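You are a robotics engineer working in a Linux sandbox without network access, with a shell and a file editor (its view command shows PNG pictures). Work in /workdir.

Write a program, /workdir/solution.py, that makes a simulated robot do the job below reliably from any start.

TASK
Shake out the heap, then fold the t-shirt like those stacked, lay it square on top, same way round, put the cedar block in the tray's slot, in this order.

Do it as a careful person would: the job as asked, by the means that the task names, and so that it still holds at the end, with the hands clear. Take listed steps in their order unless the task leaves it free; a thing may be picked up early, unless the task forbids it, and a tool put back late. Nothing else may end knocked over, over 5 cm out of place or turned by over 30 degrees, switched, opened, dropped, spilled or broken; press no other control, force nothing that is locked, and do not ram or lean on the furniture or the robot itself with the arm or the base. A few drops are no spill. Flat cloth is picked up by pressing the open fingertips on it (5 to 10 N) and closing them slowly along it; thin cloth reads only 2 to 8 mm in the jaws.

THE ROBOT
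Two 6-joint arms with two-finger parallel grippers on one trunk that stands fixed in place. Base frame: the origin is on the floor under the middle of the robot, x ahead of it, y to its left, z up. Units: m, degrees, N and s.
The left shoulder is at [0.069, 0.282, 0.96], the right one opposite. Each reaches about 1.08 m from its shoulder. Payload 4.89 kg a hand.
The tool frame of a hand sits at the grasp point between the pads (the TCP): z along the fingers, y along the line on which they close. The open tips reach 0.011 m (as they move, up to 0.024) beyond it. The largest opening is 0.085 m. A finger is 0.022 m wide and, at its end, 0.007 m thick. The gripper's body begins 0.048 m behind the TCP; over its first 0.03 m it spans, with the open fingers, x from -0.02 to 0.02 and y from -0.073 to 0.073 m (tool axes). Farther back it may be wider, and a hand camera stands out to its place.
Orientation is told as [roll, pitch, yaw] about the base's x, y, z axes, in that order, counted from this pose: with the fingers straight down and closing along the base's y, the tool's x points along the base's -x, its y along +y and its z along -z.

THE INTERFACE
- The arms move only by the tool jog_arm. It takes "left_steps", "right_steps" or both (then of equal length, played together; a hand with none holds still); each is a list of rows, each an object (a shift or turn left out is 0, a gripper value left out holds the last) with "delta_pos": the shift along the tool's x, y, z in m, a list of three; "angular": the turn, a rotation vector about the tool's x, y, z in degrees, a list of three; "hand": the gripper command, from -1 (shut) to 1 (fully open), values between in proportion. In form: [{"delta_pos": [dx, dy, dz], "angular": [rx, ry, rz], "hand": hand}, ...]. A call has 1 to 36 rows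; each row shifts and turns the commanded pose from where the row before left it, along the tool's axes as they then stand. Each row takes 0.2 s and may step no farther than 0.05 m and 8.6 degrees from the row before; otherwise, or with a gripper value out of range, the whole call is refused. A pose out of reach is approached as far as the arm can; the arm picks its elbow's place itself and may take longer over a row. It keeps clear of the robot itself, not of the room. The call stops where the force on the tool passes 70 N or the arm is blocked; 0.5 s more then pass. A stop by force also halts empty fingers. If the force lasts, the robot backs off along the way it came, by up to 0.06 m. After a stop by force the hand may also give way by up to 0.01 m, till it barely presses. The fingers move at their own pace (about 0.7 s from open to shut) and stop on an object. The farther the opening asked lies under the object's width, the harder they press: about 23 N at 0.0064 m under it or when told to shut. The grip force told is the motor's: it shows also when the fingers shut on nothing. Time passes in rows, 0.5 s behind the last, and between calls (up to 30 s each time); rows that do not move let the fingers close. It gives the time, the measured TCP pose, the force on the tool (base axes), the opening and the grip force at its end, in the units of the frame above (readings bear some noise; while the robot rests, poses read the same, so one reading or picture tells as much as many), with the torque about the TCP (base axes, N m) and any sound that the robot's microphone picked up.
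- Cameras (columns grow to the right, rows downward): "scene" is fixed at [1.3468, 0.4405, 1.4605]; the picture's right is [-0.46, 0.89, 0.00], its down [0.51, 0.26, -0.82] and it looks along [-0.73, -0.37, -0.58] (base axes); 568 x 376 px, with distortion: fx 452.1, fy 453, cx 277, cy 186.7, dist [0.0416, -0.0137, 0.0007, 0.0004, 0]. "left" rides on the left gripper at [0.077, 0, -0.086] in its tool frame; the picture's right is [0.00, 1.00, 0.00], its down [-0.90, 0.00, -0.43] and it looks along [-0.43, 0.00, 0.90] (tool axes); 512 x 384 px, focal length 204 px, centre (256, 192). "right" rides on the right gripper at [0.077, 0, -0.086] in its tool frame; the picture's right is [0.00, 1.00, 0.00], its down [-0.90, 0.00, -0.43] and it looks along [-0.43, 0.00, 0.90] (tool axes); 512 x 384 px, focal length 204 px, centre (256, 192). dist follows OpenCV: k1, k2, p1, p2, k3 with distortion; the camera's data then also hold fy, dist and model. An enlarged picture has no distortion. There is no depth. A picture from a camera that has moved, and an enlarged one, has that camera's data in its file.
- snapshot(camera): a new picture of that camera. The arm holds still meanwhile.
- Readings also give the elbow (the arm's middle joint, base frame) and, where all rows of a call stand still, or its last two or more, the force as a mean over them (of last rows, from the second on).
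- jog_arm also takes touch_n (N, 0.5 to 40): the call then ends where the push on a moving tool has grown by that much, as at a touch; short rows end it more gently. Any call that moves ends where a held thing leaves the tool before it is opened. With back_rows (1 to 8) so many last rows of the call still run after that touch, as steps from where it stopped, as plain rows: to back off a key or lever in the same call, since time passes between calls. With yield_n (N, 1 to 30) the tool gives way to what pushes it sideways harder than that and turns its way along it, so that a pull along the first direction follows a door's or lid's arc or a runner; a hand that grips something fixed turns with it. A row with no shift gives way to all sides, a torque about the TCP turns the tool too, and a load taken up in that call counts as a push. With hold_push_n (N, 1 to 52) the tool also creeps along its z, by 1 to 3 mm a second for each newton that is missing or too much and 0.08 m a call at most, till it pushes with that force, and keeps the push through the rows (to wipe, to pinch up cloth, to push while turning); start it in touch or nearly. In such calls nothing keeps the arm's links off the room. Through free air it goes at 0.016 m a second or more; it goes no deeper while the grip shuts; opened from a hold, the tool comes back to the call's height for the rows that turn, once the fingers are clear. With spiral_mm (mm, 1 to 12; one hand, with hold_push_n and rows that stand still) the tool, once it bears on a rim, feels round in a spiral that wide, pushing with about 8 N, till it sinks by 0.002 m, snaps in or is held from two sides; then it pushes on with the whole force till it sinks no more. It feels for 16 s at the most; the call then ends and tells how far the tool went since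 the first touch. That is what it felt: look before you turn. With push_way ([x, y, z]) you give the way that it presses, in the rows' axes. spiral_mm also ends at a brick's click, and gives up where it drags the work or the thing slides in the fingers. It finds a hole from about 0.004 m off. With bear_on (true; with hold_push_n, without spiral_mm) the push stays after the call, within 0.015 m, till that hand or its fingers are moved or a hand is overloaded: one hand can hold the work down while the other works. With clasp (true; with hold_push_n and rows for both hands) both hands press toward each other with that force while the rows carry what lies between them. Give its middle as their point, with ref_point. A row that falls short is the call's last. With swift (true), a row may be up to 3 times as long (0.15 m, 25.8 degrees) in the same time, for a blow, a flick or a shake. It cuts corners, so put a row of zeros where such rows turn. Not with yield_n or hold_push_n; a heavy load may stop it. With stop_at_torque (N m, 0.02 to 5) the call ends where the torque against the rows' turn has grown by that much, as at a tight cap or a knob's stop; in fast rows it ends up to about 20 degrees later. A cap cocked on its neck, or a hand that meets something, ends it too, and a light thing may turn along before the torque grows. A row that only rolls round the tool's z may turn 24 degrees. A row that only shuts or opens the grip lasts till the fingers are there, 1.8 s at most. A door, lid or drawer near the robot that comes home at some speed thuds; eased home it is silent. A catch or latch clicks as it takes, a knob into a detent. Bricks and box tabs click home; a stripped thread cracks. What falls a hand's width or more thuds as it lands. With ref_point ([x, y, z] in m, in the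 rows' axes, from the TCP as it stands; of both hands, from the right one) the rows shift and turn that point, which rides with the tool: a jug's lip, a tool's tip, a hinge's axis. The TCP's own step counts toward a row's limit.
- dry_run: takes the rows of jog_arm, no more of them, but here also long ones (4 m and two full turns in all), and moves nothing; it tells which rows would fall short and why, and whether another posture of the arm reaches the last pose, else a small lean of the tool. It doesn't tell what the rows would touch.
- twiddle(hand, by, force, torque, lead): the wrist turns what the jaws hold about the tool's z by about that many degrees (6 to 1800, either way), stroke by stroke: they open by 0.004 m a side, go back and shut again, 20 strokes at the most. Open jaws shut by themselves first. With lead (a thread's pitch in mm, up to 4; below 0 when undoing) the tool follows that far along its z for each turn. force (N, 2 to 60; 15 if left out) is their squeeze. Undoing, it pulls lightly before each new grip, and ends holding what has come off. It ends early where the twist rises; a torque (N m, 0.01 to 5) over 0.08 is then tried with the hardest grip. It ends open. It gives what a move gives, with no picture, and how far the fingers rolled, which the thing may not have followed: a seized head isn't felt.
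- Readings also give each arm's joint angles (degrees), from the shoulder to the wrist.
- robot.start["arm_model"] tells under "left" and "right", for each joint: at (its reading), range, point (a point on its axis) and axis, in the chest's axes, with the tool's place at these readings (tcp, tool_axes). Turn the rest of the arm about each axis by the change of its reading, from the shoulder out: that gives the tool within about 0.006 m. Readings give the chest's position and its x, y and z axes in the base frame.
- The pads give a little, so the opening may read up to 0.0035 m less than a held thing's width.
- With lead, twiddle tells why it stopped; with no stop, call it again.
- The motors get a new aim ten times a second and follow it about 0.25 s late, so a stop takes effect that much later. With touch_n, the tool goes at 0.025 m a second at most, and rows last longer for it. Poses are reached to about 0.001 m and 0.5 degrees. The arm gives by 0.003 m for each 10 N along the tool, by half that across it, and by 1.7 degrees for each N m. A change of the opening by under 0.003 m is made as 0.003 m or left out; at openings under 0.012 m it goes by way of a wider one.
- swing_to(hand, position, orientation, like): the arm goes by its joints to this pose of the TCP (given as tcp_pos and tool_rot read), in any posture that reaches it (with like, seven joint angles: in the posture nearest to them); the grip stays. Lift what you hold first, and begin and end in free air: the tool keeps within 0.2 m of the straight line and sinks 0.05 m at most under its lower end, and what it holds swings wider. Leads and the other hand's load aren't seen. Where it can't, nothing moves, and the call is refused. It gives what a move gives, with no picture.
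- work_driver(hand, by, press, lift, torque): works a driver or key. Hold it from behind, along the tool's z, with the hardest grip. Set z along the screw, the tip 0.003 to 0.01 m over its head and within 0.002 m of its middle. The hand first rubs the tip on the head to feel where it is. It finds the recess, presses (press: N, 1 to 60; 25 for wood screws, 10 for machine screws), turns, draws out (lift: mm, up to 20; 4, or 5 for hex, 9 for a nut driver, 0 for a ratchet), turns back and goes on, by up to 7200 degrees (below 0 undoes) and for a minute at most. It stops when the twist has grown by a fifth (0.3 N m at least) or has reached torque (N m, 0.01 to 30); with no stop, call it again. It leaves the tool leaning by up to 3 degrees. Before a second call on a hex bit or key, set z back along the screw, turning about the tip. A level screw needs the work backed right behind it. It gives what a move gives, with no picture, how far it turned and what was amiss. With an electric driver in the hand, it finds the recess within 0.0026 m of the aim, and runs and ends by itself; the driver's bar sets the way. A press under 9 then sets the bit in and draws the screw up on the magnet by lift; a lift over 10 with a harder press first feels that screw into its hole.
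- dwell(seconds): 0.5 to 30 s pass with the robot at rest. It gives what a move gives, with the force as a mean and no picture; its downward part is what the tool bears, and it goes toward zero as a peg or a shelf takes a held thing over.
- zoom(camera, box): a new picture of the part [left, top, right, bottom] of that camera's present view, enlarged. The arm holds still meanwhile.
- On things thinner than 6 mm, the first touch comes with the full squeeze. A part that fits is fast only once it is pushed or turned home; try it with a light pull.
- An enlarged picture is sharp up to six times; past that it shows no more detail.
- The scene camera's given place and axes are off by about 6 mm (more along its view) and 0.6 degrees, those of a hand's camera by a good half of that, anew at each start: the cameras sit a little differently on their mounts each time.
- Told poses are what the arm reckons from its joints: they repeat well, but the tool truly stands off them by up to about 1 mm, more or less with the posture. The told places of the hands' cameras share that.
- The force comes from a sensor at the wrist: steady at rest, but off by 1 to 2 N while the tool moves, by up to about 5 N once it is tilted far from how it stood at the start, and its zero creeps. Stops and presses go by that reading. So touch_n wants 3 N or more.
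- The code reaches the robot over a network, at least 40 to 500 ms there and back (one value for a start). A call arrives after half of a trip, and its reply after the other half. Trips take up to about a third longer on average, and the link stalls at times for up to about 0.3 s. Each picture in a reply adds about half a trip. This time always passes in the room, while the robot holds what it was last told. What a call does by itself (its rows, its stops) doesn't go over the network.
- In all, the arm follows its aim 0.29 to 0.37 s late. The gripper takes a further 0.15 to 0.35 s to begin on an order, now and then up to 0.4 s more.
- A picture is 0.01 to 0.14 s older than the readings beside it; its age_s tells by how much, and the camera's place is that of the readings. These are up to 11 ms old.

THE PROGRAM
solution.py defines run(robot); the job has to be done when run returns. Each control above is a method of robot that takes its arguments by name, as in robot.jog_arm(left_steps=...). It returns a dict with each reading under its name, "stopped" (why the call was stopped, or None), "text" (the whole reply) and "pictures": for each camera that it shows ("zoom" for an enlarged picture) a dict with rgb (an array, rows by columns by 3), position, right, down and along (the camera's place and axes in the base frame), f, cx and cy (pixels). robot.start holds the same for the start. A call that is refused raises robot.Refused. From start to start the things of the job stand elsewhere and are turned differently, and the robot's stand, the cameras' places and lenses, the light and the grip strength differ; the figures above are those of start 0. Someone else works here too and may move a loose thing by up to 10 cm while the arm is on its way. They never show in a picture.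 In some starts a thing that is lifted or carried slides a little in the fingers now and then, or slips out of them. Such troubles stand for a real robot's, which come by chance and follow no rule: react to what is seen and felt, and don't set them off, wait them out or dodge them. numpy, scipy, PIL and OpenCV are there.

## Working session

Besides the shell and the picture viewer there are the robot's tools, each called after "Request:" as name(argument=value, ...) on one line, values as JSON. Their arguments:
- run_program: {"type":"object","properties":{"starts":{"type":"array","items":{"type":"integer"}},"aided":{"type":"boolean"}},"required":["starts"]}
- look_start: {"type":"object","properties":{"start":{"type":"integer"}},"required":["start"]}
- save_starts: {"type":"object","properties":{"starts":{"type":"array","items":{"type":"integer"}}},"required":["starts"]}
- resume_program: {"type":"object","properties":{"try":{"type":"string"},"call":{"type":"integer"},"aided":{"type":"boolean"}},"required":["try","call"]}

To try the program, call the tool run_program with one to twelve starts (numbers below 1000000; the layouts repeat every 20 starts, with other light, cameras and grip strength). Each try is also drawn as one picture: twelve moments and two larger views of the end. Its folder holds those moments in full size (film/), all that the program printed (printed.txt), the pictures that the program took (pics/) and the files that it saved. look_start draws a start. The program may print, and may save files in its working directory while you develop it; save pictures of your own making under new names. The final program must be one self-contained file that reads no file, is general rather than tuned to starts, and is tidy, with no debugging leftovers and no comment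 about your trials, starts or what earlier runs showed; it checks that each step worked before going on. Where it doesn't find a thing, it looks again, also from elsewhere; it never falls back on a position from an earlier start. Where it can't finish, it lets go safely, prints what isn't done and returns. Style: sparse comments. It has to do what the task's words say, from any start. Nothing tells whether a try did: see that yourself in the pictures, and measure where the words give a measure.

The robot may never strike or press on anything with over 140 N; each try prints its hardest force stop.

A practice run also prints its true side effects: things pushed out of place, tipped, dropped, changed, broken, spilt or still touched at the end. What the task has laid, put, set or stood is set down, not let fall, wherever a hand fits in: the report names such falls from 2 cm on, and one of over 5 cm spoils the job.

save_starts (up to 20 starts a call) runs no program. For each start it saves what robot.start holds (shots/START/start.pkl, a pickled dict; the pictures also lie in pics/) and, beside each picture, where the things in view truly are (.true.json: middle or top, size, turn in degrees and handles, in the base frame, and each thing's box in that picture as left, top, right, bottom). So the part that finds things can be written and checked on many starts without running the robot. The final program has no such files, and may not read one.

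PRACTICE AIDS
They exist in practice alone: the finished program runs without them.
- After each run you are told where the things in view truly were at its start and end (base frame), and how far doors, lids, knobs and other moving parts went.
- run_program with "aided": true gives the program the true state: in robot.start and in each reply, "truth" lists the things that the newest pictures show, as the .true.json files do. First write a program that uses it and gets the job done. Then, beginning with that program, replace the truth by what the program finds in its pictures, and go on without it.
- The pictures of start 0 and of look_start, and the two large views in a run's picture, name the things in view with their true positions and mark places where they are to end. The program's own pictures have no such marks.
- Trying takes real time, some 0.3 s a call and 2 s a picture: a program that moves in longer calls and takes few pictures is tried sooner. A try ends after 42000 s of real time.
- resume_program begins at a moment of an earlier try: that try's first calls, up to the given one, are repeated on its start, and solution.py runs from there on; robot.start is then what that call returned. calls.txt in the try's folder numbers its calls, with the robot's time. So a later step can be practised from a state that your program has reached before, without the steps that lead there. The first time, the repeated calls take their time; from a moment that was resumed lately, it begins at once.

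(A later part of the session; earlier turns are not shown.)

```bash
cd /workdir/dev; sed -n 330,726p job.py
```

```text
        def tips(share, shift, height):
            across = axes(-90 * SIDE[far] * share)[:, 1]
            return {h: at((self.edge + 0.185, self.line + shift) + SIDE[h] * half * across, self.table + height) for h in HANDS}

        last = postures({h: [tips(1, -0.09, 0.02)[h], tips(1, -0.115, 0.08)[h]] for h in HANDS},
                        {h: -90 * SIDE[h] - 90 * SIDE[far] for h in HANDS})
        path = bot.path(True).by(both(0.055 * UP))
        for share, shift, height in ((0.33, 0.07, 0.27), (0.67, 0.01, 0.16), (1, -0.09, 0.02)):
            path.to({h: tcp(tip, turned(turned(last[h], 90 * SIDE[far] * (1 - share)), tilt=45 * (1 - share)))
                     for h, tip in tips(share, shift, height).items()}, speed=0.3)
        self.carry(path)
        points = {OTHER[h]: bot.pos(h)[:2] + 0.024 * bot.rot(h)[:2, 2] for h in HANDS}
        path = bot.path(True).wait(1, both(0.04)).by(both(vec(0, -0.025, 0.005)), speed=0.1).by(both(0.055 * UP))
        apart = {h: (vec(0.76, self.line - 0.05 + SIDE[h] * 0.17, self.table + 0.25), clip_pose(h, 15, 0)) for h in HANDS}
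        self.retire(path.dodge(apart, speed=0.5))
        patch = self.look()
        self.pinch_edges(patch, points, vec(0, -1), inset=V['inset'], path=bot.path(True).to(apart, speed=0.55))

    def ready_to_fold(self, lie):
        if not (lie.misfit < 0.011 and lie.frame[0, 0] > 0.98 and lie.unfolded(Tee.COLLAR, Tee.SHOULDERS, Tee.SIDES, Tee.FLANKS)):
            return False
        low, high = lie.patch.extent(np.eye(2))
        return (lie.front_up(self.tint) is False and low[0] > self.edge - 0.015 and high[0] < self.edge + 0.425
                and abs(lie.patch.middle[1] - self.line) < 0.04)

    def shake_out(self, fresh):
        """Spread the shirt again and again, till it lies flat and face down with its collar towards the robot."""
        hand, troubles = None, 0
        for _ in range(14):
            try:
                if hand:
                    self.spread_by_lowest(hand)
                else:
                    self.clear_block()
                    lie = self.tee.fit(self.look())
                    self.bot.zoom('left', [106, 40, 406, 265], 'state')  # DEV
                    self.bot.log('STATE misfit', lie.misfit * 1000, 'area', lie.patch.area, 'flat', lie.flat, 'origin', lie.origin, 'd', lie.frame[:, 0], 'front', lie.front_up(self.tint), 'sh', lie.free(Tee.SHOULDERS), 'hem', lie.free(Tee.HEM), 'off', vec(*[lie.off(x) for x in (Tee.COLLAR, Tee.HEM, Tee.SIDES, Tee.CUFFS)]), self.ready_to_fold(lie))  # DEV
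                    if self.ready_to_fold(lie):
                        return lie
                    if troubles < 2 and lie.free(Tee.HEM):
                        self.spread_by_hem(lie)
                    elif troubles < 2 and lie.free(Tee.SHOULDERS):
                        self.spread_by_shoulders(lie)
                    elif fresh:
                        fresh = False
                        self.spread_by_ends(lie.patch)
                    else:
                        self.spread_by_one_end(lie.patch, troubles % 2)
                hand, troubles = None, 0
            except Lost:
                raise
            except Trouble as trouble:
                print('Spreading the t-shirt again:', trouble)
                self.bot.log('TROUBLE', trouble)  # DEV
                hand, troubles = self.last_holder(), troubles + 1
                if hand and troubles > 2:
                    self.put_down()
                    hand = None
        raise Trouble('the t-shirt would not lie flat')

    # Folding

    def arc(self, point, radius, way, height, share):
        angle = share * math.pi
        return at(point + radius * (1 - math.cos(angle)) * way, self.table + 0.003 + 0.85 * radius * math.sin(angle) + height * share)

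    def fold_over(self, flaps, way, finish, **options):
        """flaps: hand -> (point, its distance from the fold, height at the end, yaw). Turns the flap over;
        finish gives a hand's last rotation from its first."""
        bot = self.bot
        self.pinch({h: (flap[0], -way, flap[3]) for h, flap in flaps.items()}, **options)
        start = {h: bot.rot(h) for h in HANDS}
        path = bot.path()
        for share in np.linspace(0, 1, 10)[1:]:
            path.to({h: tcp(self.arc(point, radius, way, height, share), blend(start[h], finish(h, start[h]), share))
                     for h, (point, radius, height, _) in flaps.items()}, speed=0.17)
        path.play()
        self.bot.snap('scene', 'over')  # DEV

    def let_go(self, hands, way):
        """A path that opens these hands, wipes the edge that they held flat and lifts them."""
        path = self.bot.path(True)
        for gap in (0.015, 0.03):
            path.by({h: at(0.008 * way, 0.006 * abs(self.bot.rot(h)[2, 1])) for h in hands}, gaps=dict.fromkeys(hands, gap))
        path.wait(1, dict.fromkeys(hands, 0.03)).by(dict.fromkeys(hands, at(0.025 * way, 0.004)), speed=0.08)
        return path.by(dict.fromkeys(hands, vec(-0.025, 0, 0.05)))

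    def overhang(self, lie, patch, hand, stations):
        """How far the shirt reaches beyond the pile's width on this hand's side, at these distances from the collar."""
        down, across = lie.own(patch.points).T
        return vec(*(np.max(SIDE[hand] * across[np.abs(down - d) < 0.012], initial=0) for d in stations)) - self.pile_size[1] / 2

    def fold_side(self, lie, hand, underlay, taper):
        """This hand takes the hem corner on its own side, the other one the sleeve. The first lets go
        and watches the fold while the second draws it in to the pile's width."""
        patch, along, out = self.look(), lie.frame[:, 0], SIDE[hand] * lie.frame[:, 1]
        half, own = self.pile_size[1] / 2, lie.own(patch.points)
        length = (patch.edge(lie.origin + Tee.LENGTH * along + 0.11 * out, along, 0.05) - lie.origin) @ along
        sleeve = own[(SIDE[hand] * own[:, 1] > Tee.HALF + 0.01) & (own[:, 0] < 0.2), 0]
        sleeve = np.clip(sleeve.mean() if len(sleeve) else 0, 0.095, 0.12)
        flaps = {}
        for h, down, inset, width, height in ((hand, min(length - 0.028, 0.98 - lie.origin[0]), 0.024, half - taper, 0.015),
                                              (OTHER[hand], sleeve, 0.03, half - 0.003, 0.02 + underlay)):
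            spine = lie.origin + down * along
            point = patch.edge(spine + 0.16 * out, out, 0.08) - inset * out
            flaps[h] = (point, (point - spine) @ out - (width + 0.005), height, heading(along))
        onward = {h: [self.arc(point, radius, -out, height, share) for share in (0.3, 0.6, 1.0)]
                  + [at(point - (2 * radius + 0.04) * out, self.table + 0.025)] for h, (point, radius, height, _) in flaps.items()}
        roll = Rotation.from_rotvec(SIDE[hand] * 45 * at(along, 0), degrees=True).as_matrix()
        self.fold_over(flaps, -out, lambda h, R: R if h == hand else roll @ R, gap=0.032, least_lean=15, onward=onward)
        pic = self.hover(hand, lie.origin + 0.02 * along + half * out, 0.28, self.let_go([hand], -out).by({hand: 0.06 * UP}))
        for most in (0.035, 0.028, 0.018):
            patch = self.cloth(pic, 0.012)
            over = self.overhang(lie, patch, hand, (0.06, 0.1, 0.14)) + 0.008 if patch else np.zeros(3)
            excess = (over.max() + over.mean()) / 2
            self.bot.log('FOLD held', hand, over - 0.008, excess)  # DEV
            if excess < 0.004 or not self.holds(OTHER[hand]):
                break
            shift = np.clip(over[0] - over[2], 0, 0.012) * along - min(1.8 * excess, most) * out
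            self.bot.path().by({OTHER[hand]: at(shift, 0)}, speed=0.1).play()
            pic = self.bot.picture(hand)
        self.retire(self.let_go([OTHER[hand]], -out))

    def fold_in_half(self, turn):
        patch, frame = self.look(), axes(turn)
        (top, _), (bottom, _) = patch.extent(frame)
        local = patch.points @ frame
        sides = np.percentile(local[local[:, 0] > bottom - 0.04, 1], [99, 1])
        fold = top + self.pile_size[0] - 0.005
        flaps = {}
        for h in HANDS:
            across = sides.mean() + SIDE[h] * max(0.042, np.ptp(sides) / 2 - 0.027)
            point = patch.edge(frame @ (bottom, across), frame[:, 0]) - 0.027 * frame[:, 0]
            flaps[h] = (point, point @ frame[:, 0] - fold, 0.034, turn - 75 * SIDE[h])
        self.fold_over(flaps, -frame[:, 0], lambda h, R: turned(clip_pose(h, 40, 28), turn), gap=0.04, thickness=0.004, least_lean=25)
        self.retire(self.let_go(HANDS, -frame[:, 0]))

    def check_strip(self, lie):
        patch = self.look(0.01)
        sides = np.column_stack([self.overhang(lie, patch, h, (0.06, 0.1, 0.14, 0.19, 0.27, 0.34)) for h in HANDS])
        self.bot.log('FOLD sides', sides.T)  # DEV
        if sides.max() > 0.016 or sides.sum(1).max() > 0.018 or sides[:4].sum(1).mean() < -0.032 or sides.sum(1).min() < -0.06:
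            self.bot.log('FOLD would be refused')  # DEV
            return  # DEV
            raise Trouble('the side folds did not come out straight')

    def check_square(self, turn):
        patch = self.look(0.015)
        size = np.ptp(patch.extent(axes(turn)), axis=0)
        self.bot.log('FOLD cross', size, patch.area / size.prod(), turn)  # DEV
        if np.abs(size - self.pile_size).max() > 0.035 or patch.area < 0.8 * size.prod():
            raise Trouble('the cross fold did not come out square')

    def fold(self, lie):
        """Fold the sides in and the hem up to the collar; gives the heading of the folded shirt."""
        turn = heading(lie.frame[:, 0])
        persist(self.fold_side, lie, 'left', 0.0, 0.022)
        self.look()  # DEV
        self.bot.zoom('left', [106, 50, 406, 275], 'fold1')  # DEV
        persist(self.fold_side, lie, 'right', 0.008, 0.017)
        self.check_strip(lie)
        self.bot.zoom('left', [106, 50, 406, 275], 'fold2')  # DEV
        persist(self.fold_in_half, turn)
        self.bot.zoom('left', [106, 50, 406, 275], 'fold3')  # DEV
        self.check_square(turn)
        return turn

    # Stacking

    def slide_tray(self, shift):
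        """Take the slot's outer wall and slide the tray over the table."""
        bot, (centre, turn) = self.bot, self.slot
        grip, R = tcp(at(centre - (SLOT[1] + WALL) / 2 * axes(turn)[:, 1], self.table + 0.009), aim(turn))
        bot.path(True).to({'left': (grip + 0.13 * UP, R)}, speed=0.5, gaps={'left': 0.028}).wait(1).to({'left': (grip + 0.02 * UP, R)}).play()
        try:
            if bot.path().to({'left': (grip, R)}, speed=0.025).play(touch_n=6):
                bot.path().wait(1, {'left': 0.0}).play()
                if bot.gap('left') > 0.003:
                    self.tray_home = centre if self.tray_home is None else self.tray_home
                    bot.path().by({'left': at(shift, 0)}, speed=0.1, ease=True).play()
                    moved = (bot.pos('left') - grip)[:2]
                    self.slot, self.pile = (centre + moved, turn), (self.pile[0] + moved, self.pile[1])
        finally:
            bot.path().wait(1, {'left': 0.022}).by({'left': 0.16 * UP}).play()

    def over_pile(self, middle, turn, ahead, height, half, tilt):
        return {h: tcp(at(middle + axes(turn) @ (ahead, SIDE[h] * half), self.pile_top + height),
                       turned(clip_pose(h, tilt, 25), turn)) for h in HANDS}

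    def draw_tray_near(self):
        """Bring the pile within reach of both hands."""
        beside = self.look(0.015).rim[:, 1].max() + 0.02
        for _ in range(5):
            self.find_pile()
            (middle, turn), (centre, slot_turn) = self.pile, self.slot
            corners = centre + (SLOT / 2 + WALL) * np.array([(1, -1), (-1, -1)]) @ axes(slot_turn).T
            sideways = min(0.0, beside - corners[:, 1].min())
            for back in np.arange(0, max(middle[0] - self.edge - 0.075, 0.001), 0.005):
                shift = vec(-back, sideways)
                if reaches('right', *self.over_pile(middle + shift, turn, self.pile_size[0] / 2 + 0.015, 0.19, 0.046, 62)['right']):
                    break
            self.bot.log('TRAY', shift, self.pile, self.slot)  # DEV
            if np.linalg.norm(shift) < 0.018:
                return
            self.slide_tray(shift)
        raise Trouble('the tray could not be drawn near')

    def return_tray(self):
        if self.tray_home is None:
            return
        for _ in range(5):
            self.find_slot()
            shift = self.tray_home - self.slot[0]
            if np.linalg.norm(shift) < 0.02:
                self.tray_home = None
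                return
            self.slide_tray(shift)
        raise Trouble('the tray is not back in its place')

    def take_closed_edge(self, turn):
        """Clip the folded shirt's closed edge through all its layers; gives the shirt's middle and the depth of the grip."""
        patch, frame = self.look(0.015), axes(turn)
        local = patch.points @ frame
        middle = frame @ (patch.extent(frame)[:, 0].mean(), local[:, 1].mean())
        half = max(0.044, np.ptp(np.percentile(local[local[:, 0] > middle @ frame[:, 0] + 0.03, 1], [2, 98])) / 2 - V['in'])
        edges = [patch.edge(middle + frame @ (0.1, SIDE[h] * half), frame[:, 0]) for h in HANDS]
        ahead = (np.mean(edges, axis=0) - middle) @ frame[:, 0]
        for depth, least_gap in ((0.033, 0.0048), (0.041, 0.0042), (0.046, 0.0)):
            spots = {h: (middle + frame @ (ahead - depth, SIDE[h] * half), frame[:, 0], turn - 90 * SIDE[h]) for h in HANDS}
            try:
                self.pinch(spots, gap=depth + 0.017, thickness=0.004, least_lean=25, least_gap=least_gap)
                return middle, depth
            except Missed:
                print('Gripping the folded t-shirt deeper.')
        raise Missed('the hands got no hold of the folded t-shirt')

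    def stack(self, turn):
        """Lift the shirt by its closed edge, so that it turns front up, and drag it flat onto the pile."""
        bot, (middle, depth) = self.bot, self.take_closed_edge(turn)
        half, reach = self.span() / 2, self.pile_size[0] / 2
        path = bot.path(True).by(both(vec(-0.03, 0, 0.08)), speed=0.25)
        path.to(self.over_pile(middle, turn, -0.03, 0.25, half, 40), speed=0.34)
        path.to(self.over_pile(*self.pile, 0.03, 0.25, half, 55), speed=0.34, ease=True)
        path.to(self.over_pile(*self.pile, reach + 0.012, 0.218 - depth, half, 62), speed=0.2)
        path.play(); bot.snap('scene', 'pilehang'); path = bot.path(True)  # DEV
        self.carry(path.wait(1).to(self.over_pile(*self.pile, depth - 0.008 - reach, 0.022, half, 45), speed=0.25))
        self.bot.snap('scene', 'pilelaid')  # DEV
        back = at(-axes(self.pile[1])[:, 0], 0)
        path = bot.path(True).wait(1, both(0.04)).by(both((depth + 0.022) * back + 0.015 * UP), speed=0.08)
        self.retire(path.by(both(0.02 * back + 0.1 * UP)))

    def stack_fault(self):
        """How far the shirt on the pile is off, as a share of what is allowed."""
        (middle, turn), height = self.pile, self.pile_top + 0.012 - self.table
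        right = self.look(height)
        above, left = (self.cloth(self.hover('left', middle + (0.02, aside), 0.3), height) for aside in (0.0, 0.26))
        self.bot.snap('scene', 'stacked')  # DEV
        if above is None or left is None:
            return math.inf
        frame = axes(turn)
        rim = (above.rim - middle) @ frame
        low, high = np.percentile(rim, [12, 88], axis=0)
        printed = (above.points[above.plan.share(self.tint)[above.mask] < 0.4] - middle) @ frame
        if len(printed) < 40:
            return math.inf
        chest = np.median(printed, axis=0) - (rim[:, 0].max() - Tee.PRINT[0], (low[1] + high[1]) / 2)
        # Seen from aside, what hangs down the pile seems to stick out.
        hanging = vec((left.rim - middle).dot(frame[:, 1]).max(), (middle - right.rim).dot(frame[:, 1]).max()) - self.pile_size[1] / 2
        faults = (np.abs(np.r_[low, high] - np.r_[-self.pile_size, self.pile_size] / 2).max() / 0.025,
                  np.abs(high - low - self.pile_size).max() / 0.025,
                  np.maximum(low - rim, rim - high).max() / 0.017,
                  np.abs(chest / (0.04, 0.02)).max(),
                  hanging.max() / 0.04)
        self.bot.log('STACKED', low, high, rim.min(0), rim.max(0), chest, hanging, vec(*faults), self.pile, self.pile_size)  # DEV
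        return max(faults)

    def clear_tray(self):
        """Put the shirt back on the table if a hand holds it or it lies on the tray, and the tray in its place."""
        self.put_down()
        for _ in range(3 if self.tray_home is not None else 0):
            if self.look().rim[:, 1].max() < self.slot[0][1] - SLOT[1] / 2:
                break
            patch = self.cloth(self.hover('left', self.slot[0] + (0, 0.1), 0.38), self.pile_top - self.table)
            if patch:
                persist(lambda: self.pinch({'left': (patch.deepest(), None, 0.0)}, gap=0.05, feel_from=self.pile_top + 0.05 - self.table))
                self.put_down()
        self.retire()
        self.return_tray()

    def do_shirt(self):
        for attempt, leeway in enumerate((1.0, 1.0, 1.2, 1.6)):
            try:
                turn = self.fold(self.shake_out(fresh=attempt == 0))
                self.draw_tray_near()
                persist(self.stack, turn)
                fault = self.stack_fault()
                fault = 9 if V['redo'] else 0; V['redo'] = False  # DEV
                if fault < leeway:
                    return
                raise Trouble('it does not lie neatly on the pile')
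            except Lost:
                raise
            except Trouble as trouble:
                print('Starting over with the t-shirt:', trouble)
                self.bot.log('TROUBLE', trouble)  # DEV
                self.clear_tray()
        raise Trouble('the t-shirt could not be folded and stacked neatly')

    # The block

    def locate_block(self, hand, near):
        found = find_block(Plan(self.hover(hand, near, 0.22), self.table + BLOCK[2] - 0.003))
        return found if found and np.linalg.norm(found[0] - near) < 0.2 else None

    def search_block(self):
        for pic in self.views():
            found = find_block(Plan(pic, self.table + BLOCK[2] - 0.005))
            if found:
                return found[0]
        raise Trouble('the cedar block is not in sight')

    def in_slot(self, middle, turn):
        centre, slot_turn = self.slot
        corners = middle + (BLOCK[:2] / 2 * np.array([(1, 1), (1, -1), (-1, 1), (-1, -1)])) @ axes(turn).T
        return (np.abs((corners - centre) @ axes(slot_turn)) < SLOT / 2 + 0.002).all()

    def move_block(self, hand, middle, turn, target, target_turn):
        """The left hand takes the block by its ends, to keep clear of the pile; the right one by its sides."""
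        bot = self.bot
        offset, width = (90, BLOCK[0]) if hand == 'left' else (0, BLOCK[1])
        gap, turn = min(MAX_GAP, width + 0.03), (turn + 90) % 180 - 90
        R = postures({hand: [at(middle, self.table + z) for z in (0, 0.1)]}, {hand: turn + offset})[hand]
        grip = at(middle, self.table + 0.005) - tip_length(width) * R[:, 2]
        path = bot.path(True).dodge({hand: (grip + 0.1 * UP, R), **self.aside(OTHER[hand])}, speed=0.4, gaps={hand: gap})
        path.wait(1).to({hand: (grip + 0.025 * UP, R)}).play()
        bot.path().to({hand: (grip, R)}, speed=0.025).play(touch_n=5)
        bot.path().wait(1, {hand: width - 0.02}).play()
        if width - 0.016 < bot.gap(hand) < width + 0.008:
            R = turned(R, target_turn - turn)
            down = at(target, self.table + 0.002) - tip_length(width) * R[:, 2]
            path = bot.path().by({hand: 0.032 * UP}, speed=0.15)
            if path.to({hand: (at(down, path.end(hand)[0][2]), R)}, speed=0.2, ease=True).play():
                bot.path().to({hand: (down, R)}, speed=0.025).play(touch_n=3.5)
        bot.path().wait(1, {hand: gap}).by({hand: 0.14 * UP}).play()

    def clear_block(self):
        """Move the block aside if it lies where the shirt is to be spread."""
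        found = find_block(Plan(next(self.views()), self.table + BLOCK[2] - 0.005))
        if found and -0.255 < found[0][1] - self.line < 0:
            self.bot.path(True).to(self.aside('left'), speed=0.5).play()
            found = self.locate_block('right', found[0])
            if found:
                self.move_block('right', *found, vec(self.edge + 0.12, self.line - 0.32), 0.0)

    def place_block(self):
        for _ in range(9):
            middle = self.search_block()
            hand = 'left' if reaches('left', at(middle, self.table + 0.13), aim()) else 'right'
            if hand == 'left':
                self.find_slot()
            found = self.locate_block(hand, middle)
            if found is None:
                continue
            if self.in_slot(*found):
                return
            self.move_block(hand, *found, *(self.slot if hand == 'left' else (vec(self.edge + 0.14, self.line), 0.0)))
        raise Trouble('the cedar block would not go into the slot')

    def give_up(self):
        """Let go of what is held and leave the tray where it stood."""
        try:
            self.put_down()
            self.retire()
            self.return_tray()
            self.retire()
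        except Trouble as trouble:
            print('Could not tidy up:', trouble)


def run(robot):
    job = Job(Bot(robot))
    job = Job(DevBot(robot))  # DEV
    V.update(VARIANTS.get(start_no(robot), {}))  # DEV
    steps = [('looking over the table', job.survey),
             ('shaking out, folding and stacking the t-shirt', job.do_shirt),
             ('sliding the tray back', job.return_tray),
             ('putting the cedar block in the slot', job.place_block),
             ('taking the hands away', job.retire)]
    for k, (_, step) in enumerate(steps):
        try:
            step()
        except Trouble as trouble:
            job.give_up()
            print('Stopped, as %s. Not done: %s.' % (trouble, '; '.join(name for name, _ in steps[k:])))
            return
    print('Done: the t-shirt is on the pile and the cedar block in the slot.')
VARIANTS = {8: {'in': 0.025}, 5: {'in': 0.025}}  # DEV
```

```bash
cd /workdir/dev; cat core.py
```

```text
import itertools
import math

import cv2
import numpy as np
from scipy import ndimage
from scipy.spatial.transform import Rotation

HANDS = ('left', 'right')
SIDE = {'left': 1.0, 'right': -1.0}
OTHER = {'left': 'right', 'right': 'left'}
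DOWN = np.diag([-1.0, 1.0, -1.0])
MAX_GAP = 0.085
ROOM = 0.02
UP = np.array([0.0, 0.0, 1.0])
SLOT, WALL = np.array([0.228, 0.068]), 0.006
BLOCK = np.array([0.07, 0.032, 0.02])


class Trouble(Exception):
    """A step did not come off."""


class Missed(Trouble):
    """A grip did not take hold; nothing has been moved."""


class Lost(Trouble):
    """A thing is nowhere to be seen."""


def vec(*v):
    return np.array(v, float)


def unit(v):
    v = np.asarray(v, float)
    return v / (np.linalg.norm(v) + 1e-12)


def at(xy, z):
    return vec(xy[0], xy[1], z)


def axes(turn):
    """Columns: the x and y axes of a frame on the table that is turned by so many degrees."""
    c, s = math.cos(math.radians(turn)), math.sin(math.radians(turn))
    return np.array([[c, -s], [s, c]])


def heading(v):
    return math.degrees(math.atan2(v[1], v[0]))


def rpy(roll=0.0, pitch=0.0, yaw=0.0):
    return Rotation.from_euler('xyz', [roll, pitch, yaw], degrees=True).as_matrix() @ DOWN


def aim(yaw=0.0, lean=0.0, roll=0.0):
    """Fingers leaning from straight down towards the heading yaw; roll tips them along their closing line."""
    return rpy(roll, -lean, yaw)


def tip_length(gap):
    """How far the fingertips stand beyond the TCP at this opening."""
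    return math.sqrt(0.0575 ** 2 - (gap / 2 - 0.0055) ** 2) - 0.033


def clip_pose(hand, tilt, lean):
    """Jaws closing along x like a clip on an edge; the hand leans outwards and its fingers tilt ahead."""
    return Rotation.from_euler('y', -tilt, degrees=True).as_matrix() @ aim(-90 * SIDE[hand], lean)


def joints(hand, position, R):
    """The shoulder, the elbow and the three wrist joints at this pose."""
    shoulder, wrist = vec(0.06, 0.42 * SIDE[hand], 0.96), position - 0.242 * R[:, 2]
    dx, dy, _ = wrist - shoulder
    swing = math.atan2(dy, dx) + SIDE[hand] * math.asin(0.127 / math.hypot(dx, dy))
    lateral = vec(-math.sin(swing), math.cos(swing), 0)
    second = wrist - 0.1 * unit(np.cross(R[:, 2], lateral))
    first = second + 0.127 * SIDE[hand] * lateral
    span, way = np.linalg.norm(first - shoulder), unit(first - shoulder)
    along = min(0.425, (0.425 ** 2 - 0.392 ** 2 + span ** 2) / (2 * span))
    elbow = shoulder + along * way + math.sqrt(0.425 ** 2 - along ** 2) * np.cross(way, lateral)
    return [shoulder, elbow, first, second, wrist]


def reaches(hand, position, R):
    """Whether the arm gets to this pose with some bend left in its elbow."""
    shoulder, _, first, _, _ = joints(hand, position, R)
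    return np.linalg.norm(first - shoulder) < 0.806


def bulk(hand, position, R):
    """Balls that cover the forearm and the hand, as rows of centre and radius."""
    line = joints(hand, position, R)[1:] + [position - 0.09 * R[:, 2]]
    links = np.vstack([np.linspace(a, b, n) for a, b, n in zip(line, line[1:], (9, 3, 3, 4))])
    parts = np.array([(0, 0, 0.01), (0, 0.03, -0.03), (0, -0.03, -0.03), (0, 0.04, -0.07), (0, -0.04, -0.07), (0.075, 0, -0.09)])
    return np.vstack([np.c_[links, np.full(len(links), 0.05)], np.c_[position + parts @ R.T, np.full(len(parts), 0.025)]])


def clearance(a, b):
    return (np.linalg.norm(a[..., None, :3] - b[..., None, :, :3], axis=-1) - a[..., None, 3] - b[..., None, :, 3]).min()


def tcp(tip, R):
    """The pose that puts the middle between the fingertips at this point."""
    return tip - 0.024 * R[:, 2], R


def postures(routes, yaws, least_lean=0, room=ROOM):
    """For each hand a rotation near its yaw, leaning only about the closing line, with which the
    fingertips can follow their route while the arms keep apart."""
    options = []
    for hand, route in routes.items():
        radial = heading(route[0][:2] - vec(0.06, 0.42 * SIDE[hand]))
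        options.append([])
        for turn, lean in itertools.product(range(-75, 76, 15), range(least_lean or -35, 41, 5)):
            R = aim(yaws[hand] + turn, lean)
            if abs(yaws[hand] + turn - radial) < 168 and all(reaches(hand, *tcp(p, R)) for p in route):
                cost = abs(lean - least_lean) + 2 * max(0, abs(lean) - 30) + abs(turn) + turn ** 2 / 60
                options[-1].append((cost, R, np.array([bulk(hand, *tcp(p, R)) for p in route])))
    for choice in sorted(itertools.product(*options), key=lambda c: sum(option[0] for option in c)):
        if len(choice) == 1 or clearance(choice[0][2], choice[1][2]) > room:
            return {hand: option[1] for hand, option in zip(routes, choice)}
    raise Trouble('a point is out of reach')


def turn_between(a, b):
    return Rotation.from_matrix(a.T @ b).as_rotvec(degrees=True)


class Path:
    """Rows of poses and openings for both hands, played in as few calls as possible."""

    def __init__(self, bot, swift=False):
        self.bot, self.swift = bot, swift
        self.start = {h: (bot.pos(h), bot.rot(h), None) for h in HANDS}
        self.rows = []
        self.used = set()

    def end(self, hand):
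        return (self.rows[-1] if self.rows else self.start)[hand]

    def to(self, goals, speed=0.24, gaps=None, rows=1, ease=False):
        """Straight move; goals maps a hand to (position, rotation), either of which may be None."""
        gaps = gaps or {}
        step = min(speed * 0.2, 0.145 if self.swift else 0.049)
        turn = min(25.0 if self.swift else 8.4, max(8.4, step * 170))
        peak = 1.5 if ease else 1.0
        legs = {}
        for h in HANDS:
            p, R, _ = self.end(h)
            q, Q = goals.get(h, (None, None))
            shift = np.zeros(3) if q is None else q - p
            w = np.zeros(3) if Q is None else turn_between(R, Q)
            legs[h] = (p, R, shift, w)
            rows = max(rows, math.ceil(peak * np.linalg.norm(shift) / step - 1e-6),
                       math.ceil(peak * np.linalg.norm(w) / turn - 1e-6))
        self.used |= set(goals) | set(gaps)
        for i in range(1, rows + 1):
            t = i / rows
            t = t * t * (3 - 2 * t) if ease else t
            self.rows.append({h: (p + t * shift, R @ Rotation.from_rotvec(t * w, degrees=True).as_matrix(), gaps.get(h))
                              for h, (p, R, shift, w) in legs.items()})
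        return self

    def room(self, first=0):
        """How near the arms come to each other from this row on."""
        return min(clearance(*(bulk(h, *row[h][:2]) for h in HANDS)) for row in self.rows[first:])

    def dodge(self, goals, **kw):
        """Move the hands together if the arms stay apart that way, else one after the other."""
        first, tried = len(self.rows), []
        singly = [{h: goal} for h, goal in goals.items()]
        for order in ([goals], singly, singly[::-1]):
            del self.rows[first:]
            for part in order:
                self.to(part, **kw)
            if self.room(first) > 0.012:
                return self
            tried.append((self.room(first), self.rows[first:]))
        self.rows[first:] = max(tried, key=lambda t: t[0])[1]
        return self

    def by(self, shifts, **kw):
        return self.to({h: (self.end(h)[0] + d, None) for h, d in shifts.items()}, **kw)

    def wait(self, rows, gaps=None):
        return self.to({}, rows=rows, gaps=gaps)

    def play(self, **options):
        if self.swift:
            options['swift'] = True
        last = self.start
        for i in range(0, len(self.rows), 36):
            steps = {h: [] for h in self.used or HANDS}
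            for row in self.rows[i:i + 36]:
                for h in steps:
                    (p, R, _), (q, Q, gap) = last[h], row[h]
                    step = {'delta_pos': (R.T @ (q - p)).tolist(), 'angular': turn_between(R, Q).tolist()}
                    if gap is not None:
                        step['hand'] = float(np.clip(2 * gap / MAX_GAP - 1, -1, 1))
                    steps[h].append(step)
                last = row
            reply = self.bot.call('jog_arm', **{h + '_steps': s for h, s in steps.items()}, **options)
            if reply['stopped']:
                return False
        return all(np.linalg.norm(self.bot.pos(h) - last[h][0]) < 0.015 for h in self.used)


class Bot:
    def __init__(self, robot):
        self.robot = robot
        self.state = robot.start

    def call(self, name, **args):
        try:
            reply = getattr(self.robot, name)(**args)
        except self.robot.Refused as refusal:
            raise Trouble('a move was refused: %s' % refusal) from refusal
        if 'left_tcp_pos' in reply:
            self.state = reply
        return reply

    def pos(self, hand):
        return np.array(self.state[hand + '_tcp_pos'], float)

    def rot(self, hand):
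        return rpy(*self.state[hand + '_tool_rot'])

    def gap(self, hand):
        return self.state[hand + '_finger_gap']

    def force(self, hand):
        return np.array(self.state[hand + '_force'], float)

    def picture(self, camera):
        return self.call('snapshot', camera=camera)['pictures'][camera]

    def path(self, swift=False):
        return Path(self, swift)
```

```bash
cd /workdir/dev; cat see.py; cat devlog.py; cat build.sh; cat crop.py
```

```text
class Plan:
    """A picture redrawn from above on a level plane; rows run along x, columns along y."""

    def __init__(self, pic, z, low=(0.4, -0.6), high=(1.12, 0.85), res=0.002):
        self.low, self.res, self.eye = vec(*low), res, vec(*pic['position'])
        self.xy = np.stack(np.meshgrid(*(np.arange(a, b, res) for a, b in zip(low, high)), indexing='ij'), -1)
        rays = np.dstack([self.xy, np.full(self.xy.shape[:2], z)]) - self.eye
        depth = np.maximum(rays @ vec(*pic['along']), 1e-3)
        u = pic['cx'] - 0.5 + pic['f'] * (rays @ vec(*pic['right'])) / depth
        v = pic['cy'] - 0.5 + pic['f'] * (rays @ vec(*pic['down'])) / depth
        rgb = pic['rgb'].astype(np.float32)
        logs = np.log(cv2.remap(rgb, u.astype(np.float32), v.astype(np.float32), cv2.INTER_LINEAR,
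                                borderMode=cv2.BORDER_REPLICATE) + 4)
        self.pictured = (u > 0) & (v > 0) & (u < rgb.shape[1] - 1) & (v < rgb.shape[0] - 1)
        self.light = logs[..., 1]
        hue = cv2.GaussianBlur(logs[..., ::2] - logs[..., 1:2], (0, 0), 0.8)
        bright = self.pictured & (self.light >= np.median(self.light[self.pictured]))
        self.tint = hue - np.median(hue[bright], axis=0)
        self.seen = self.pictured & (self.light > np.median(self.light[bright]) - 1.1)

    def read(self, image, points):
        cells = np.moveaxis((np.asarray(points) - self.low) / self.res, -1, 0)
        return ndimage.map_coordinates(image, cells, order=1, mode='nearest')

    def share(self, tint):
        """How much of this tint each cell has: 0 on the bare table, 1 on the thing."""
        return self.tint @ tint / (tint @ tint)

    def like(self, tint):
        share = self.share(tint)
        stray = np.linalg.norm(self.tint - share[..., None] * tint, axis=-1)
        return self.pictured & (share > 0.5) & (stray < 0.1 + 0.3 * share * np.linalg.norm(tint))

    def patches(self, mask, least):
        mask = ndimage.binary_fill_holes(ndimage.binary_opening(mask, iterations=2))
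        labels, count = ndimage.label(mask)
        sizes = np.bincount(labels.ravel())[1:] * self.res ** 2
        return [Patch(self, labels == k + 1) for k in np.argsort(-sizes) if sizes[k] >= least]


class Patch:
    """One connected region of a plan."""

    def __init__(self, plan, mask):
        self.plan, self.mask = plan, mask
        self.points = plan.xy[mask]
        self.area = len(self.points) * plan.res ** 2
        self.middle = self.points.mean(0)
        self.tint = np.median(plan.tint[mask], axis=0)
        rim = max(cv2.findContours(mask.astype(np.uint8), cv2.RETR_EXTERNAL, cv2.CHAIN_APPROX_NONE)[0], key=len)
        self.rim = plan.low + rim[:, 0, ::-1] * plan.res
        self._field = None

    def outside(self, points):
        """Signed distance from the outline, negative within."""
        if self._field is None:
            self._field = signed_distance(self.mask) * self.plan.res
        return lookup(self._field, (points - self.plan.low) / self.plan.res)

    def box(self):
        """Middle, size and turn of the rectangle that fits best; the turn lies within 45 degrees of x."""
        def fit(turn):
            low, high = np.percentile(self.rim @ axes(turn), [8, 92], axis=0)
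            local = self.rim @ axes(turn)
            return np.minimum(np.abs(np.maximum(low - local, local - high).max(1)), 0.008).mean(), low, high

        turn = min(np.arange(-45, 45, 0.5), key=lambda t: fit(t)[0])
        _, low, high = fit(turn)
        return axes(turn) @ (low + high) / 2, high - low + self.plan.res, turn

    def extent(self, frame):
        """Lowest and highest coordinates of the patch in this frame."""
        return np.percentile(self.points @ frame, [0.3, 99.7], axis=0)

    def edge(self, point, out, span=0.04):
        """The outermost point of the patch on the line through this point."""
        line = point + np.arange(-span, span, 0.001)[:, None] * out
        within = np.flatnonzero(self.outside(line) < 0)
        if not len(within):
            raise Trouble('an edge of the cloth is not where it was expected')
        return line[within[-1]]

    def ends(self):
        hull = cv2.convexHull(self.rim.astype(np.float32))[:, 0].astype(float)
        spans = np.linalg.norm(hull[:, None] - hull[None], axis=-1)
        return [hull[k] for k in np.unravel_index(spans.argmax(), spans.shape)]

    def deepest(self):
        return self.points[np.argmin(self.outside(self.points))]

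    def inward(self, tip, depth):
        """A point that lies so far inside a tip of the outline."""
        near = self.points[np.linalg.norm(self.points - tip, axis=1) < 0.04]
        return tip + depth * unit(near.mean(0) - tip)


def signed_distance(mask):
    return np.where(mask, 0.5 - ndimage.distance_transform_edt(mask), ndimage.distance_transform_edt(~mask) - 0.5)


def lookup(field, cells):
    i = np.clip(cells[..., 0] + 0.5, 0, field.shape[0] - 1).astype(int)
    j = np.clip(cells[..., 1] + 0.5, 0, field.shape[1] - 1).astype(int)
    return field[i, j]


def level_height(pics, low, high, heights):
    """The height at which two views of a region agree best."""
    def agreement(z):
        plans = [Plan(p, z, low, high, 0.004) for p in pics]
        seen = plans[0].seen & plans[1].seen
        a, b = ((cv2.GaussianBlur(p.light, (0, 0), 1) - cv2.GaussianBlur(p.light, (0, 0), 4))[seen] for p in plans)
        a, b = np.clip(a, -0.04, 0.04), np.clip(b, -0.04, 0.04)
        return a @ b / (np.linalg.norm(a) * np.linalg.norm(b) + 1e-9)

    return max(heights, key=agreement)


class Tee:
    """The flat shirt's outline in its own frame: down from the top of the collar, and across."""
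    LENGTH, HALF = 0.385, 0.141
    SIDE_LINE = np.array([(0.02, 0), (0.015, 0.028), (0, 0.047), (0.041, 0.122), (0.107, 0.227), (0.178, 0.171),
                          (0.162, HALF), (LENGTH, HALF), (LENGTH, 0)])
    OUTLINE = np.vstack([SIDE_LINE, SIDE_LINE[-2:0:-1] * (1, -1)])
    MIDDLE, PRINT = vec(0.19, 0), vec(0.12, 0)
    COLLAR, SHOULDERS, CUFFS, SIDES, FLANKS, HEM = (np.array([(u, v), (u, -v)]) for u, v in (
        (0.004, 0.047), (0.035, 0.11), (0.107, 0.227), (0.27, HALF), (0.34, HALF), (LENGTH, HALF)))
    CORNER, RES = vec(-0.2, -0.4), 0.002

    def __init__(self):
        mask = np.zeros((400, 400), np.uint8)
        cv2.fillPoly(mask, [np.round((self.OUTLINE - self.CORNER)[:, ::-1] / self.RES * 16).astype(np.int32)], 1, shift=4)
        self.field = signed_distance(mask > 0) * self.RES + self.RES / 2
        legs = zip(self.OUTLINE, np.roll(self.OUTLINE, -1, 0))
        self.rim = np.vstack([np.linspace(a, b, 1 + int(np.linalg.norm(b - a) / 0.03), endpoint=False) for a, b in legs])
        self.weight = np.where(np.abs(self.rim[:, 1]) > self.HALF + 0.005, 0.3, 1.0)

    def outside(self, local):
        return lookup(self.field, (local - self.CORNER) / self.RES)

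    def misfit(self, patch, rim, guesses):
        """guesses: rows of middle x, y, turn, and a fold line as its normal's angle and its offset from the patch's middle."""
        x, y, turn, angle, offset = (guesses[:, k, None] for k in range(5))
        c, s = np.cos(turn), np.sin(turn)
        normal = np.stack([np.cos(angle), np.sin(angle)], -1)

        def beyond(p):
            return ((p - patch.middle) * normal).sum(-1) - offset

        def local(p):
            dx, dy = p[..., 0] - x, p[..., 1] - y
            return np.stack([c * dx + s * dy, c * dy - s * dx], -1) + self.MIDDLE

        past = beyond(rim[None])
        mirrored = rim - 2 * (past[..., None] - 0.005) * normal
        seen = np.maximum(np.minimum(self.outside(local(rim[None])), self.outside(local(mirrored))), past)
        u, v = (self.rim - self.MIDDLE).T
        own = np.stack([x + c * u - s * v, y + s * u + c * v], -1)
        past = beyond(own)
        own = own - (np.maximum(past, 0) + np.maximum(past - 0.01, 0))[..., None] * normal
        return (np.minimum(np.abs(seen), 0.025).mean(1)
                + np.clip(patch.outside(own), 0, 0.025) @ self.weight / self.weight.sum())

    def fit(self, patch):
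        """The best way to explain a patch as this shirt, flat or folded once."""
        rng = np.random.default_rng(0)
        coarse, fine = (patch.rim[np.linspace(0, len(patch.rim) - 1, n).astype(int)] for n in (40, 120))
        hull = cv2.approxPolyDP(cv2.convexHull(patch.rim.astype(np.float32)), 0.012, True)[:, 0]
        folds = [(0.0, 1.0)]
        for a, b in zip(hull, np.roll(hull, -1, 0)):
            if np.linalg.norm(b - a) > 0.16:
                normal = unit([b[1] - a[1], a[0] - b[0]])
                normal *= np.sign((a - patch.middle) @ normal)
                folds.append((math.atan2(normal[1], normal[0]), (a - patch.middle) @ normal))
        steps = np.arange(-0.12, 0.121, 0.02)
        grid = np.stack(np.meshgrid(steps, steps, np.radians(np.arange(0, 360, 10))), -1).reshape(-1, 3) + at(patch.middle, 0)
        results = []
        for fold in folds:
            guesses = np.hstack([grid, np.tile(fold, (len(grid), 1))])
            costs = self.misfit(patch, coarse, guesses)
            for _ in range(3):
                best, spread = guesses[costs.argmin()], vec(0.012, 0.012, 0.08, 0.04, 0.008)
                costs[np.cos(guesses[:, 2] - best[2]) > 0.9] = 1
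                for _ in range(10):
                    tries = best + spread * rng.standard_normal((80, 5))
                    best = tries[np.argsort(self.misfit(patch, fine, tries))[:8]].mean(0)
                    spread = spread * 0.72
                results.append(Lie(self, patch, best, self.misfit(patch, fine, best[None])[0], fold[1] == 1))
        flat = [lie for lie in results if lie.flat and lie.misfit < 0.011 and lie.off(self.HEM, self.SHOULDERS, self.SIDES) < 0.016]
        best = min(flat or [lie for lie in results if not lie.flat] or results, key=lambda lie: lie.misfit)
        return best if best.misfit < 0.011 else next(self.lower_bodies(patch, hull), best)

    def lower_bodies(self, patch, hull):
        """Lies that explain only a flat lower body, for a shirt with crumpled shoulders."""
        for a, b in itertools.permutations(hull, 2):
            down = unit([b[1] - a[1], a[0] - b[0]])
            if abs(np.linalg.norm(b - a) - 2 * self.HALF) < 0.02 and (a - patch.middle) @ down > 0.1:
                middle = (a + b) / 2 - (self.LENGTH - self.MIDDLE[0]) * down
                lie = Lie(self, patch, vec(*middle, math.radians(heading(down)), 0, 1), 0.01, True)
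                if lie.off(self.HEM, self.FLANKS) < 0.016 and lie.off(self.SIDES) < 0.028:
                    yield lie


class Lie:
    """How the shirt lies: its frame on the table and the one fold that it may have."""

    def __init__(self, tee, patch, guess, misfit, flat):
        self.tee, self.patch, self.misfit, self.flat = tee, patch, misfit, flat
        self.frame = axes(math.degrees(guess[2]))
        self.origin = guess[:2] - self.frame @ tee.MIDDLE
        self.normal = vec(math.cos(guess[3]), math.sin(guess[3]))
        self.offset = guess[4] + patch.middle @ self.normal

    def past(self, points):
        return points @ self.normal - self.offset

    def mirror(self, points):
        return points - 2 * (self.past(points)[..., None] - 0.005) * self.normal

    def place(self, own):
        """Where points of the shirt's own frame lie."""
        points = self.origin + np.asarray(own) @ self.frame.T
        return np.where(self.past(points)[..., None] > 0.005, self.mirror(points), points)

    def own(self, points):
        return (points - self.origin) @ self.frame

    def off(self, *own):
        """How far these points of the outline lie from the outline that is seen, at most."""
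        return np.abs(self.patch.outside(self.place(np.vstack(own)))).max()

    def single(self, own):
        """Whether these points have no other part of the shirt over or under them."""
        points = self.place(own)
        twin = np.maximum(self.tee.outside(self.own(points)), self.tee.outside(self.own(self.mirror(points))))
        return ((twin > 0.012) & (self.past(points) < -0.015)).all()

    def free(self, own):
        return self.misfit < 0.011 and self.single(own) and self.off(own) < 0.018

    def unfolded(self, *own):
        """Whether these points of the outline show where they would on a flat shirt."""
        points = self.origin + np.vstack(own) @ self.frame.T
        return self.past(points).max() < 0.005 and np.abs(self.patch.outside(points)).max() < 0.014

    def front_up(self, tint):
        """Whether the body lies front up, going by the print on the chest; None if that is covered."""
        steps = np.arange(-0.028, 0.03, 0.004)
        points = self.place(self.tee.PRINT + np.array(list(itertools.product(steps, steps))))
        points = points[self.past(points) < -0.012]
        shows = (self.patch.plan.read(self.patch.plan.share(tint), points) < 0.45).sum() > 0.2 * len(points)
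        if self.past(self.origin + self.frame @ self.tee.PRINT) > 0:
            return not shows
        return bool(shows) if shows or self.single(self.tee.PRINT[None]) else None


def table_edge(plan, y_range):
    """Where along x the floor gives way to the table."""
    columns = (plan.xy[0, :, 1] > y_range[0]) & (plan.xy[0, :, 1] < y_range[1])
    cues = np.dstack([plan.light, 2 * plan.tint])[:, columns]
    steps = np.linalg.norm(np.median(cues[6:] - cues[:-6], axis=1), axis=-1)
    rows = plan.xy[3:-3, 0, 0]
    return rows[np.argmax(ndimage.gaussian_filter1d(steps, 1.5) * (rows < 0.72))]


def find_slot(plan, middle, turn, sideways):
    """The walled slot at one of these offsets beside a point: its middle, its turn and how clearly it shows."""
    half = SLOT / 2 + WALL / 2
    along, across = np.linspace(-0.9, 0.9, 25) * half[0], np.linspace(-0.7, 0.7, 6) * half[1]
    sides = [(np.c_[along, np.full(25, s * half[1])], vec(0, s), 1.0) for s in (1, -1)]
    sides += [(np.c_[np.full(6, s * half[0]), across], vec(s, 0), 0.5) for s in (1, -1)]

    def contrast(centres, angle):
        frame, total = axes(angle), 0
        for line, out, weight in sides:
            top, inner, outer = (plan.read(plan.light, centres[:, None] + (line + d * out) @ frame.T) for d in (0, -0.006, 0.006))
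            total = total + weight * np.clip(2 * top - inner - outer, -0.3, 0.4).mean(1)
        return total / 3

    offsets = np.array([(u, v) for u in np.arange(-0.03, 0.031, 0.003) for v in sideways])
    centres = middle + offsets @ axes(turn).T
    scores = {angle: contrast(centres, angle) for angle in turn + np.arange(-7, 7.1, 1)}
    angle = max(scores, key=lambda a: scores[a].max())
    return centres[scores[angle].argmax()], angle, scores[angle].max()


def find_block(plan):
    """Middle and heading of the small red-brown block, or None."""
    mask = (plan.tint[..., 0] > 0.18) & (np.abs(plan.tint[..., 1]) < 0.2) & plan.seen
    found = []
    for patch in plan.patches(mask, 0.0012):
        middle, size, turn = patch.box()
        error = np.abs(np.sort(size)[::-1] - BLOCK[:2]).sum()
        if error < 0.03 and patch.area > 0.75 * size.prod():
            found.append((error, middle, turn + (90 if size[1] > size[0] else 0)))
    return min(found, key=lambda f: f[0])[1:] if found else None

import pickle, time, json, os, sys
CAP = 6300; T0 = time.monotonic()
class DevBot(Bot):
    def __init__(self, robot):
        super().__init__(robot)
        self.n = 0; self.k = 0; self.real = 0; self.f = open('log.txt', 'a'); self.truth = robot.start.get('truth')
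    def log(self, *a):
        f = lambda x: np.round(x, 3).tolist() if isinstance(x, (np.ndarray, float, np.floating)) else tuple(map(f, x)) if isinstance(x, tuple) else x
        print(*map(f, a), file=self.f); self.f.flush()
    def call(self, name, **args):
        t = time.time()
        if self.real > CAP: print('cap'); sys.stdout.flush(); os._exit(0)
        r = super().call(name, **args); self.n += 1; self.real += time.time() - t
        if r.get('truth'): self.truth = r['truth']
        if name not in ('snapshot', 'zoom'):
            s = self.state
            n = max(len(args.get('left_steps', [])), len(args.get('right_steps', [])))
            self.log('#%d %s n=%d t=%.1f real=%.0f' % (self.n, name, n, s['clock'], time.time() - t), (r.get('stopped') or '')[:60], {k: v for k, v in args.items() if 'steps' not in k} or '',
                     *['| %s %s %s F%s g%.4f' % (h[0], np.round(s[h + '_tcp_pos'], 3).tolist(), np.round(s[h + '_tool_rot']).astype(int).tolist(), s[h + '_force'], s[h + '_finger_gap']) for h in HANDS if h + '_steps' in args or name != 'jog_arm'])
            for line in r['text'].split('\n'):
                if line and not line.startswith(('left_', 'right_', 'clock', 'chest')) and 'joints allow' not in line and 'as much as was asked' not in line: self.log('     !', line[:200])
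            t = self.shirt()
            if t and r.get('truth') and t['own_corners'] != getattr(self, 'was', 0): self.was = t['own_corners']; self.log('     T', t['own_corners'], t['neck'], t['lies_open'], t['top_z'])
        return r
    def shirt(self):
        for t in self.truth or []:
            if 'lies_open' in t: return t
    def thing(self, name):
        for t in self.truth or []:
            if name in t['name']: return t
    def keep(self, pic, tag):
        self.k += 1
        name = 'p%02d_%s' % (self.k, tag)
        cv2.imwrite(name + '.png', pic['rgb'][:, :, ::-1])
        d = {k: (v.tolist() if isinstance(v, np.ndarray) else v) for k, v in pic.items() if k != 'rgb'}
        d['truth'] = self.shirt(); d['state'] = {k: v for k, v in self.state.items() if k.startswith(('left_', 'right_'))}
        json.dump(d, open(name + '.json', 'w'))
        self.log('   #%d pic' % self.n, name)
        return pic
    def picture(self, camera):
        return self.snap(camera, 'look')
    def snap(self, cam, tag):
        return self.keep(self.call('snapshot', camera=cam)['pictures'][cam], tag + '_' + cam)
    def zoom(self, cam, box, tag):
        return self.keep(self.call('zoom', camera=cam, box=box)['pictures']['zoom'], tag + '_z' + cam)

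def start_no(robot):
    xs = [1.3468, 1.322, 1.2621, 0.9779, 0.7984, 0.854, 1.6986, 1.2011, 1.3075, 1.0863, 0.8162, 0.7302, 1.3605, 0.8358, 1.1151, 1.2305, 0.7973, 1.0562, 1.1271, 1.3938]
    return int(np.argmin(np.abs(np.array(xs) - robot.start['pictures']['scene']['position'][0])))
#!/bin/sh
cd /workdir; cat dev/core.py dev/devlog.py dev/see.py dev/job.py "$@" > solution.py; python3 -m py_compile solution.py && rm -rf __pycache__
import sys; sys.path.insert(0,'/workdir/dev')
from tools import *
def crop(path,P,r=0.17,size=400):
    c=load(path); uv=project(c,np.array(P,float)); d=np.linalg.norm(np.array(P)-c['position']); h=r*c['f']/d
    M=np.array([[size/2/h,0,size/2-uv[0]*size/2/h],[0,size/2/h,size*0.4-uv[1]*size/2/h]])
    im=cv2.warpAffine(c['rgb'][:,:,::-1].copy(),M,(size,int(size*0.8)),flags=cv2.INTER_CUBIC)
    t=path.split('/')[-2][-7:]+' '+os.path.basename(path)[:-4]
    cv2.putText(im,t,(4,14),0,0.45,(0,0,0),3);cv2.putText(im,t,(4,14),0,0.45,(255,255,255),1)
    return im
def grid(ims,cols,out):
    h=max(i.shape[0] for i in ims);w=max(i.shape[1] for i in ims)
    ims=[cv2.copyMakeBorder(i,0,h-i.shape[0],0,w-i.shape[1],0) for i in ims]
    while len(ims)%cols: ims.append(np.zeros_like(ims[0]))
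    cv2.imwrite(out,np.vstack([np.hstack(ims[k:k+cols]) for k in range(0,len(ims),cols)]))
def g(r,s,pat): return sorted(glob.glob(f'/workdir/runs/{r}_start{s}/p*{pat}*.png'))
```

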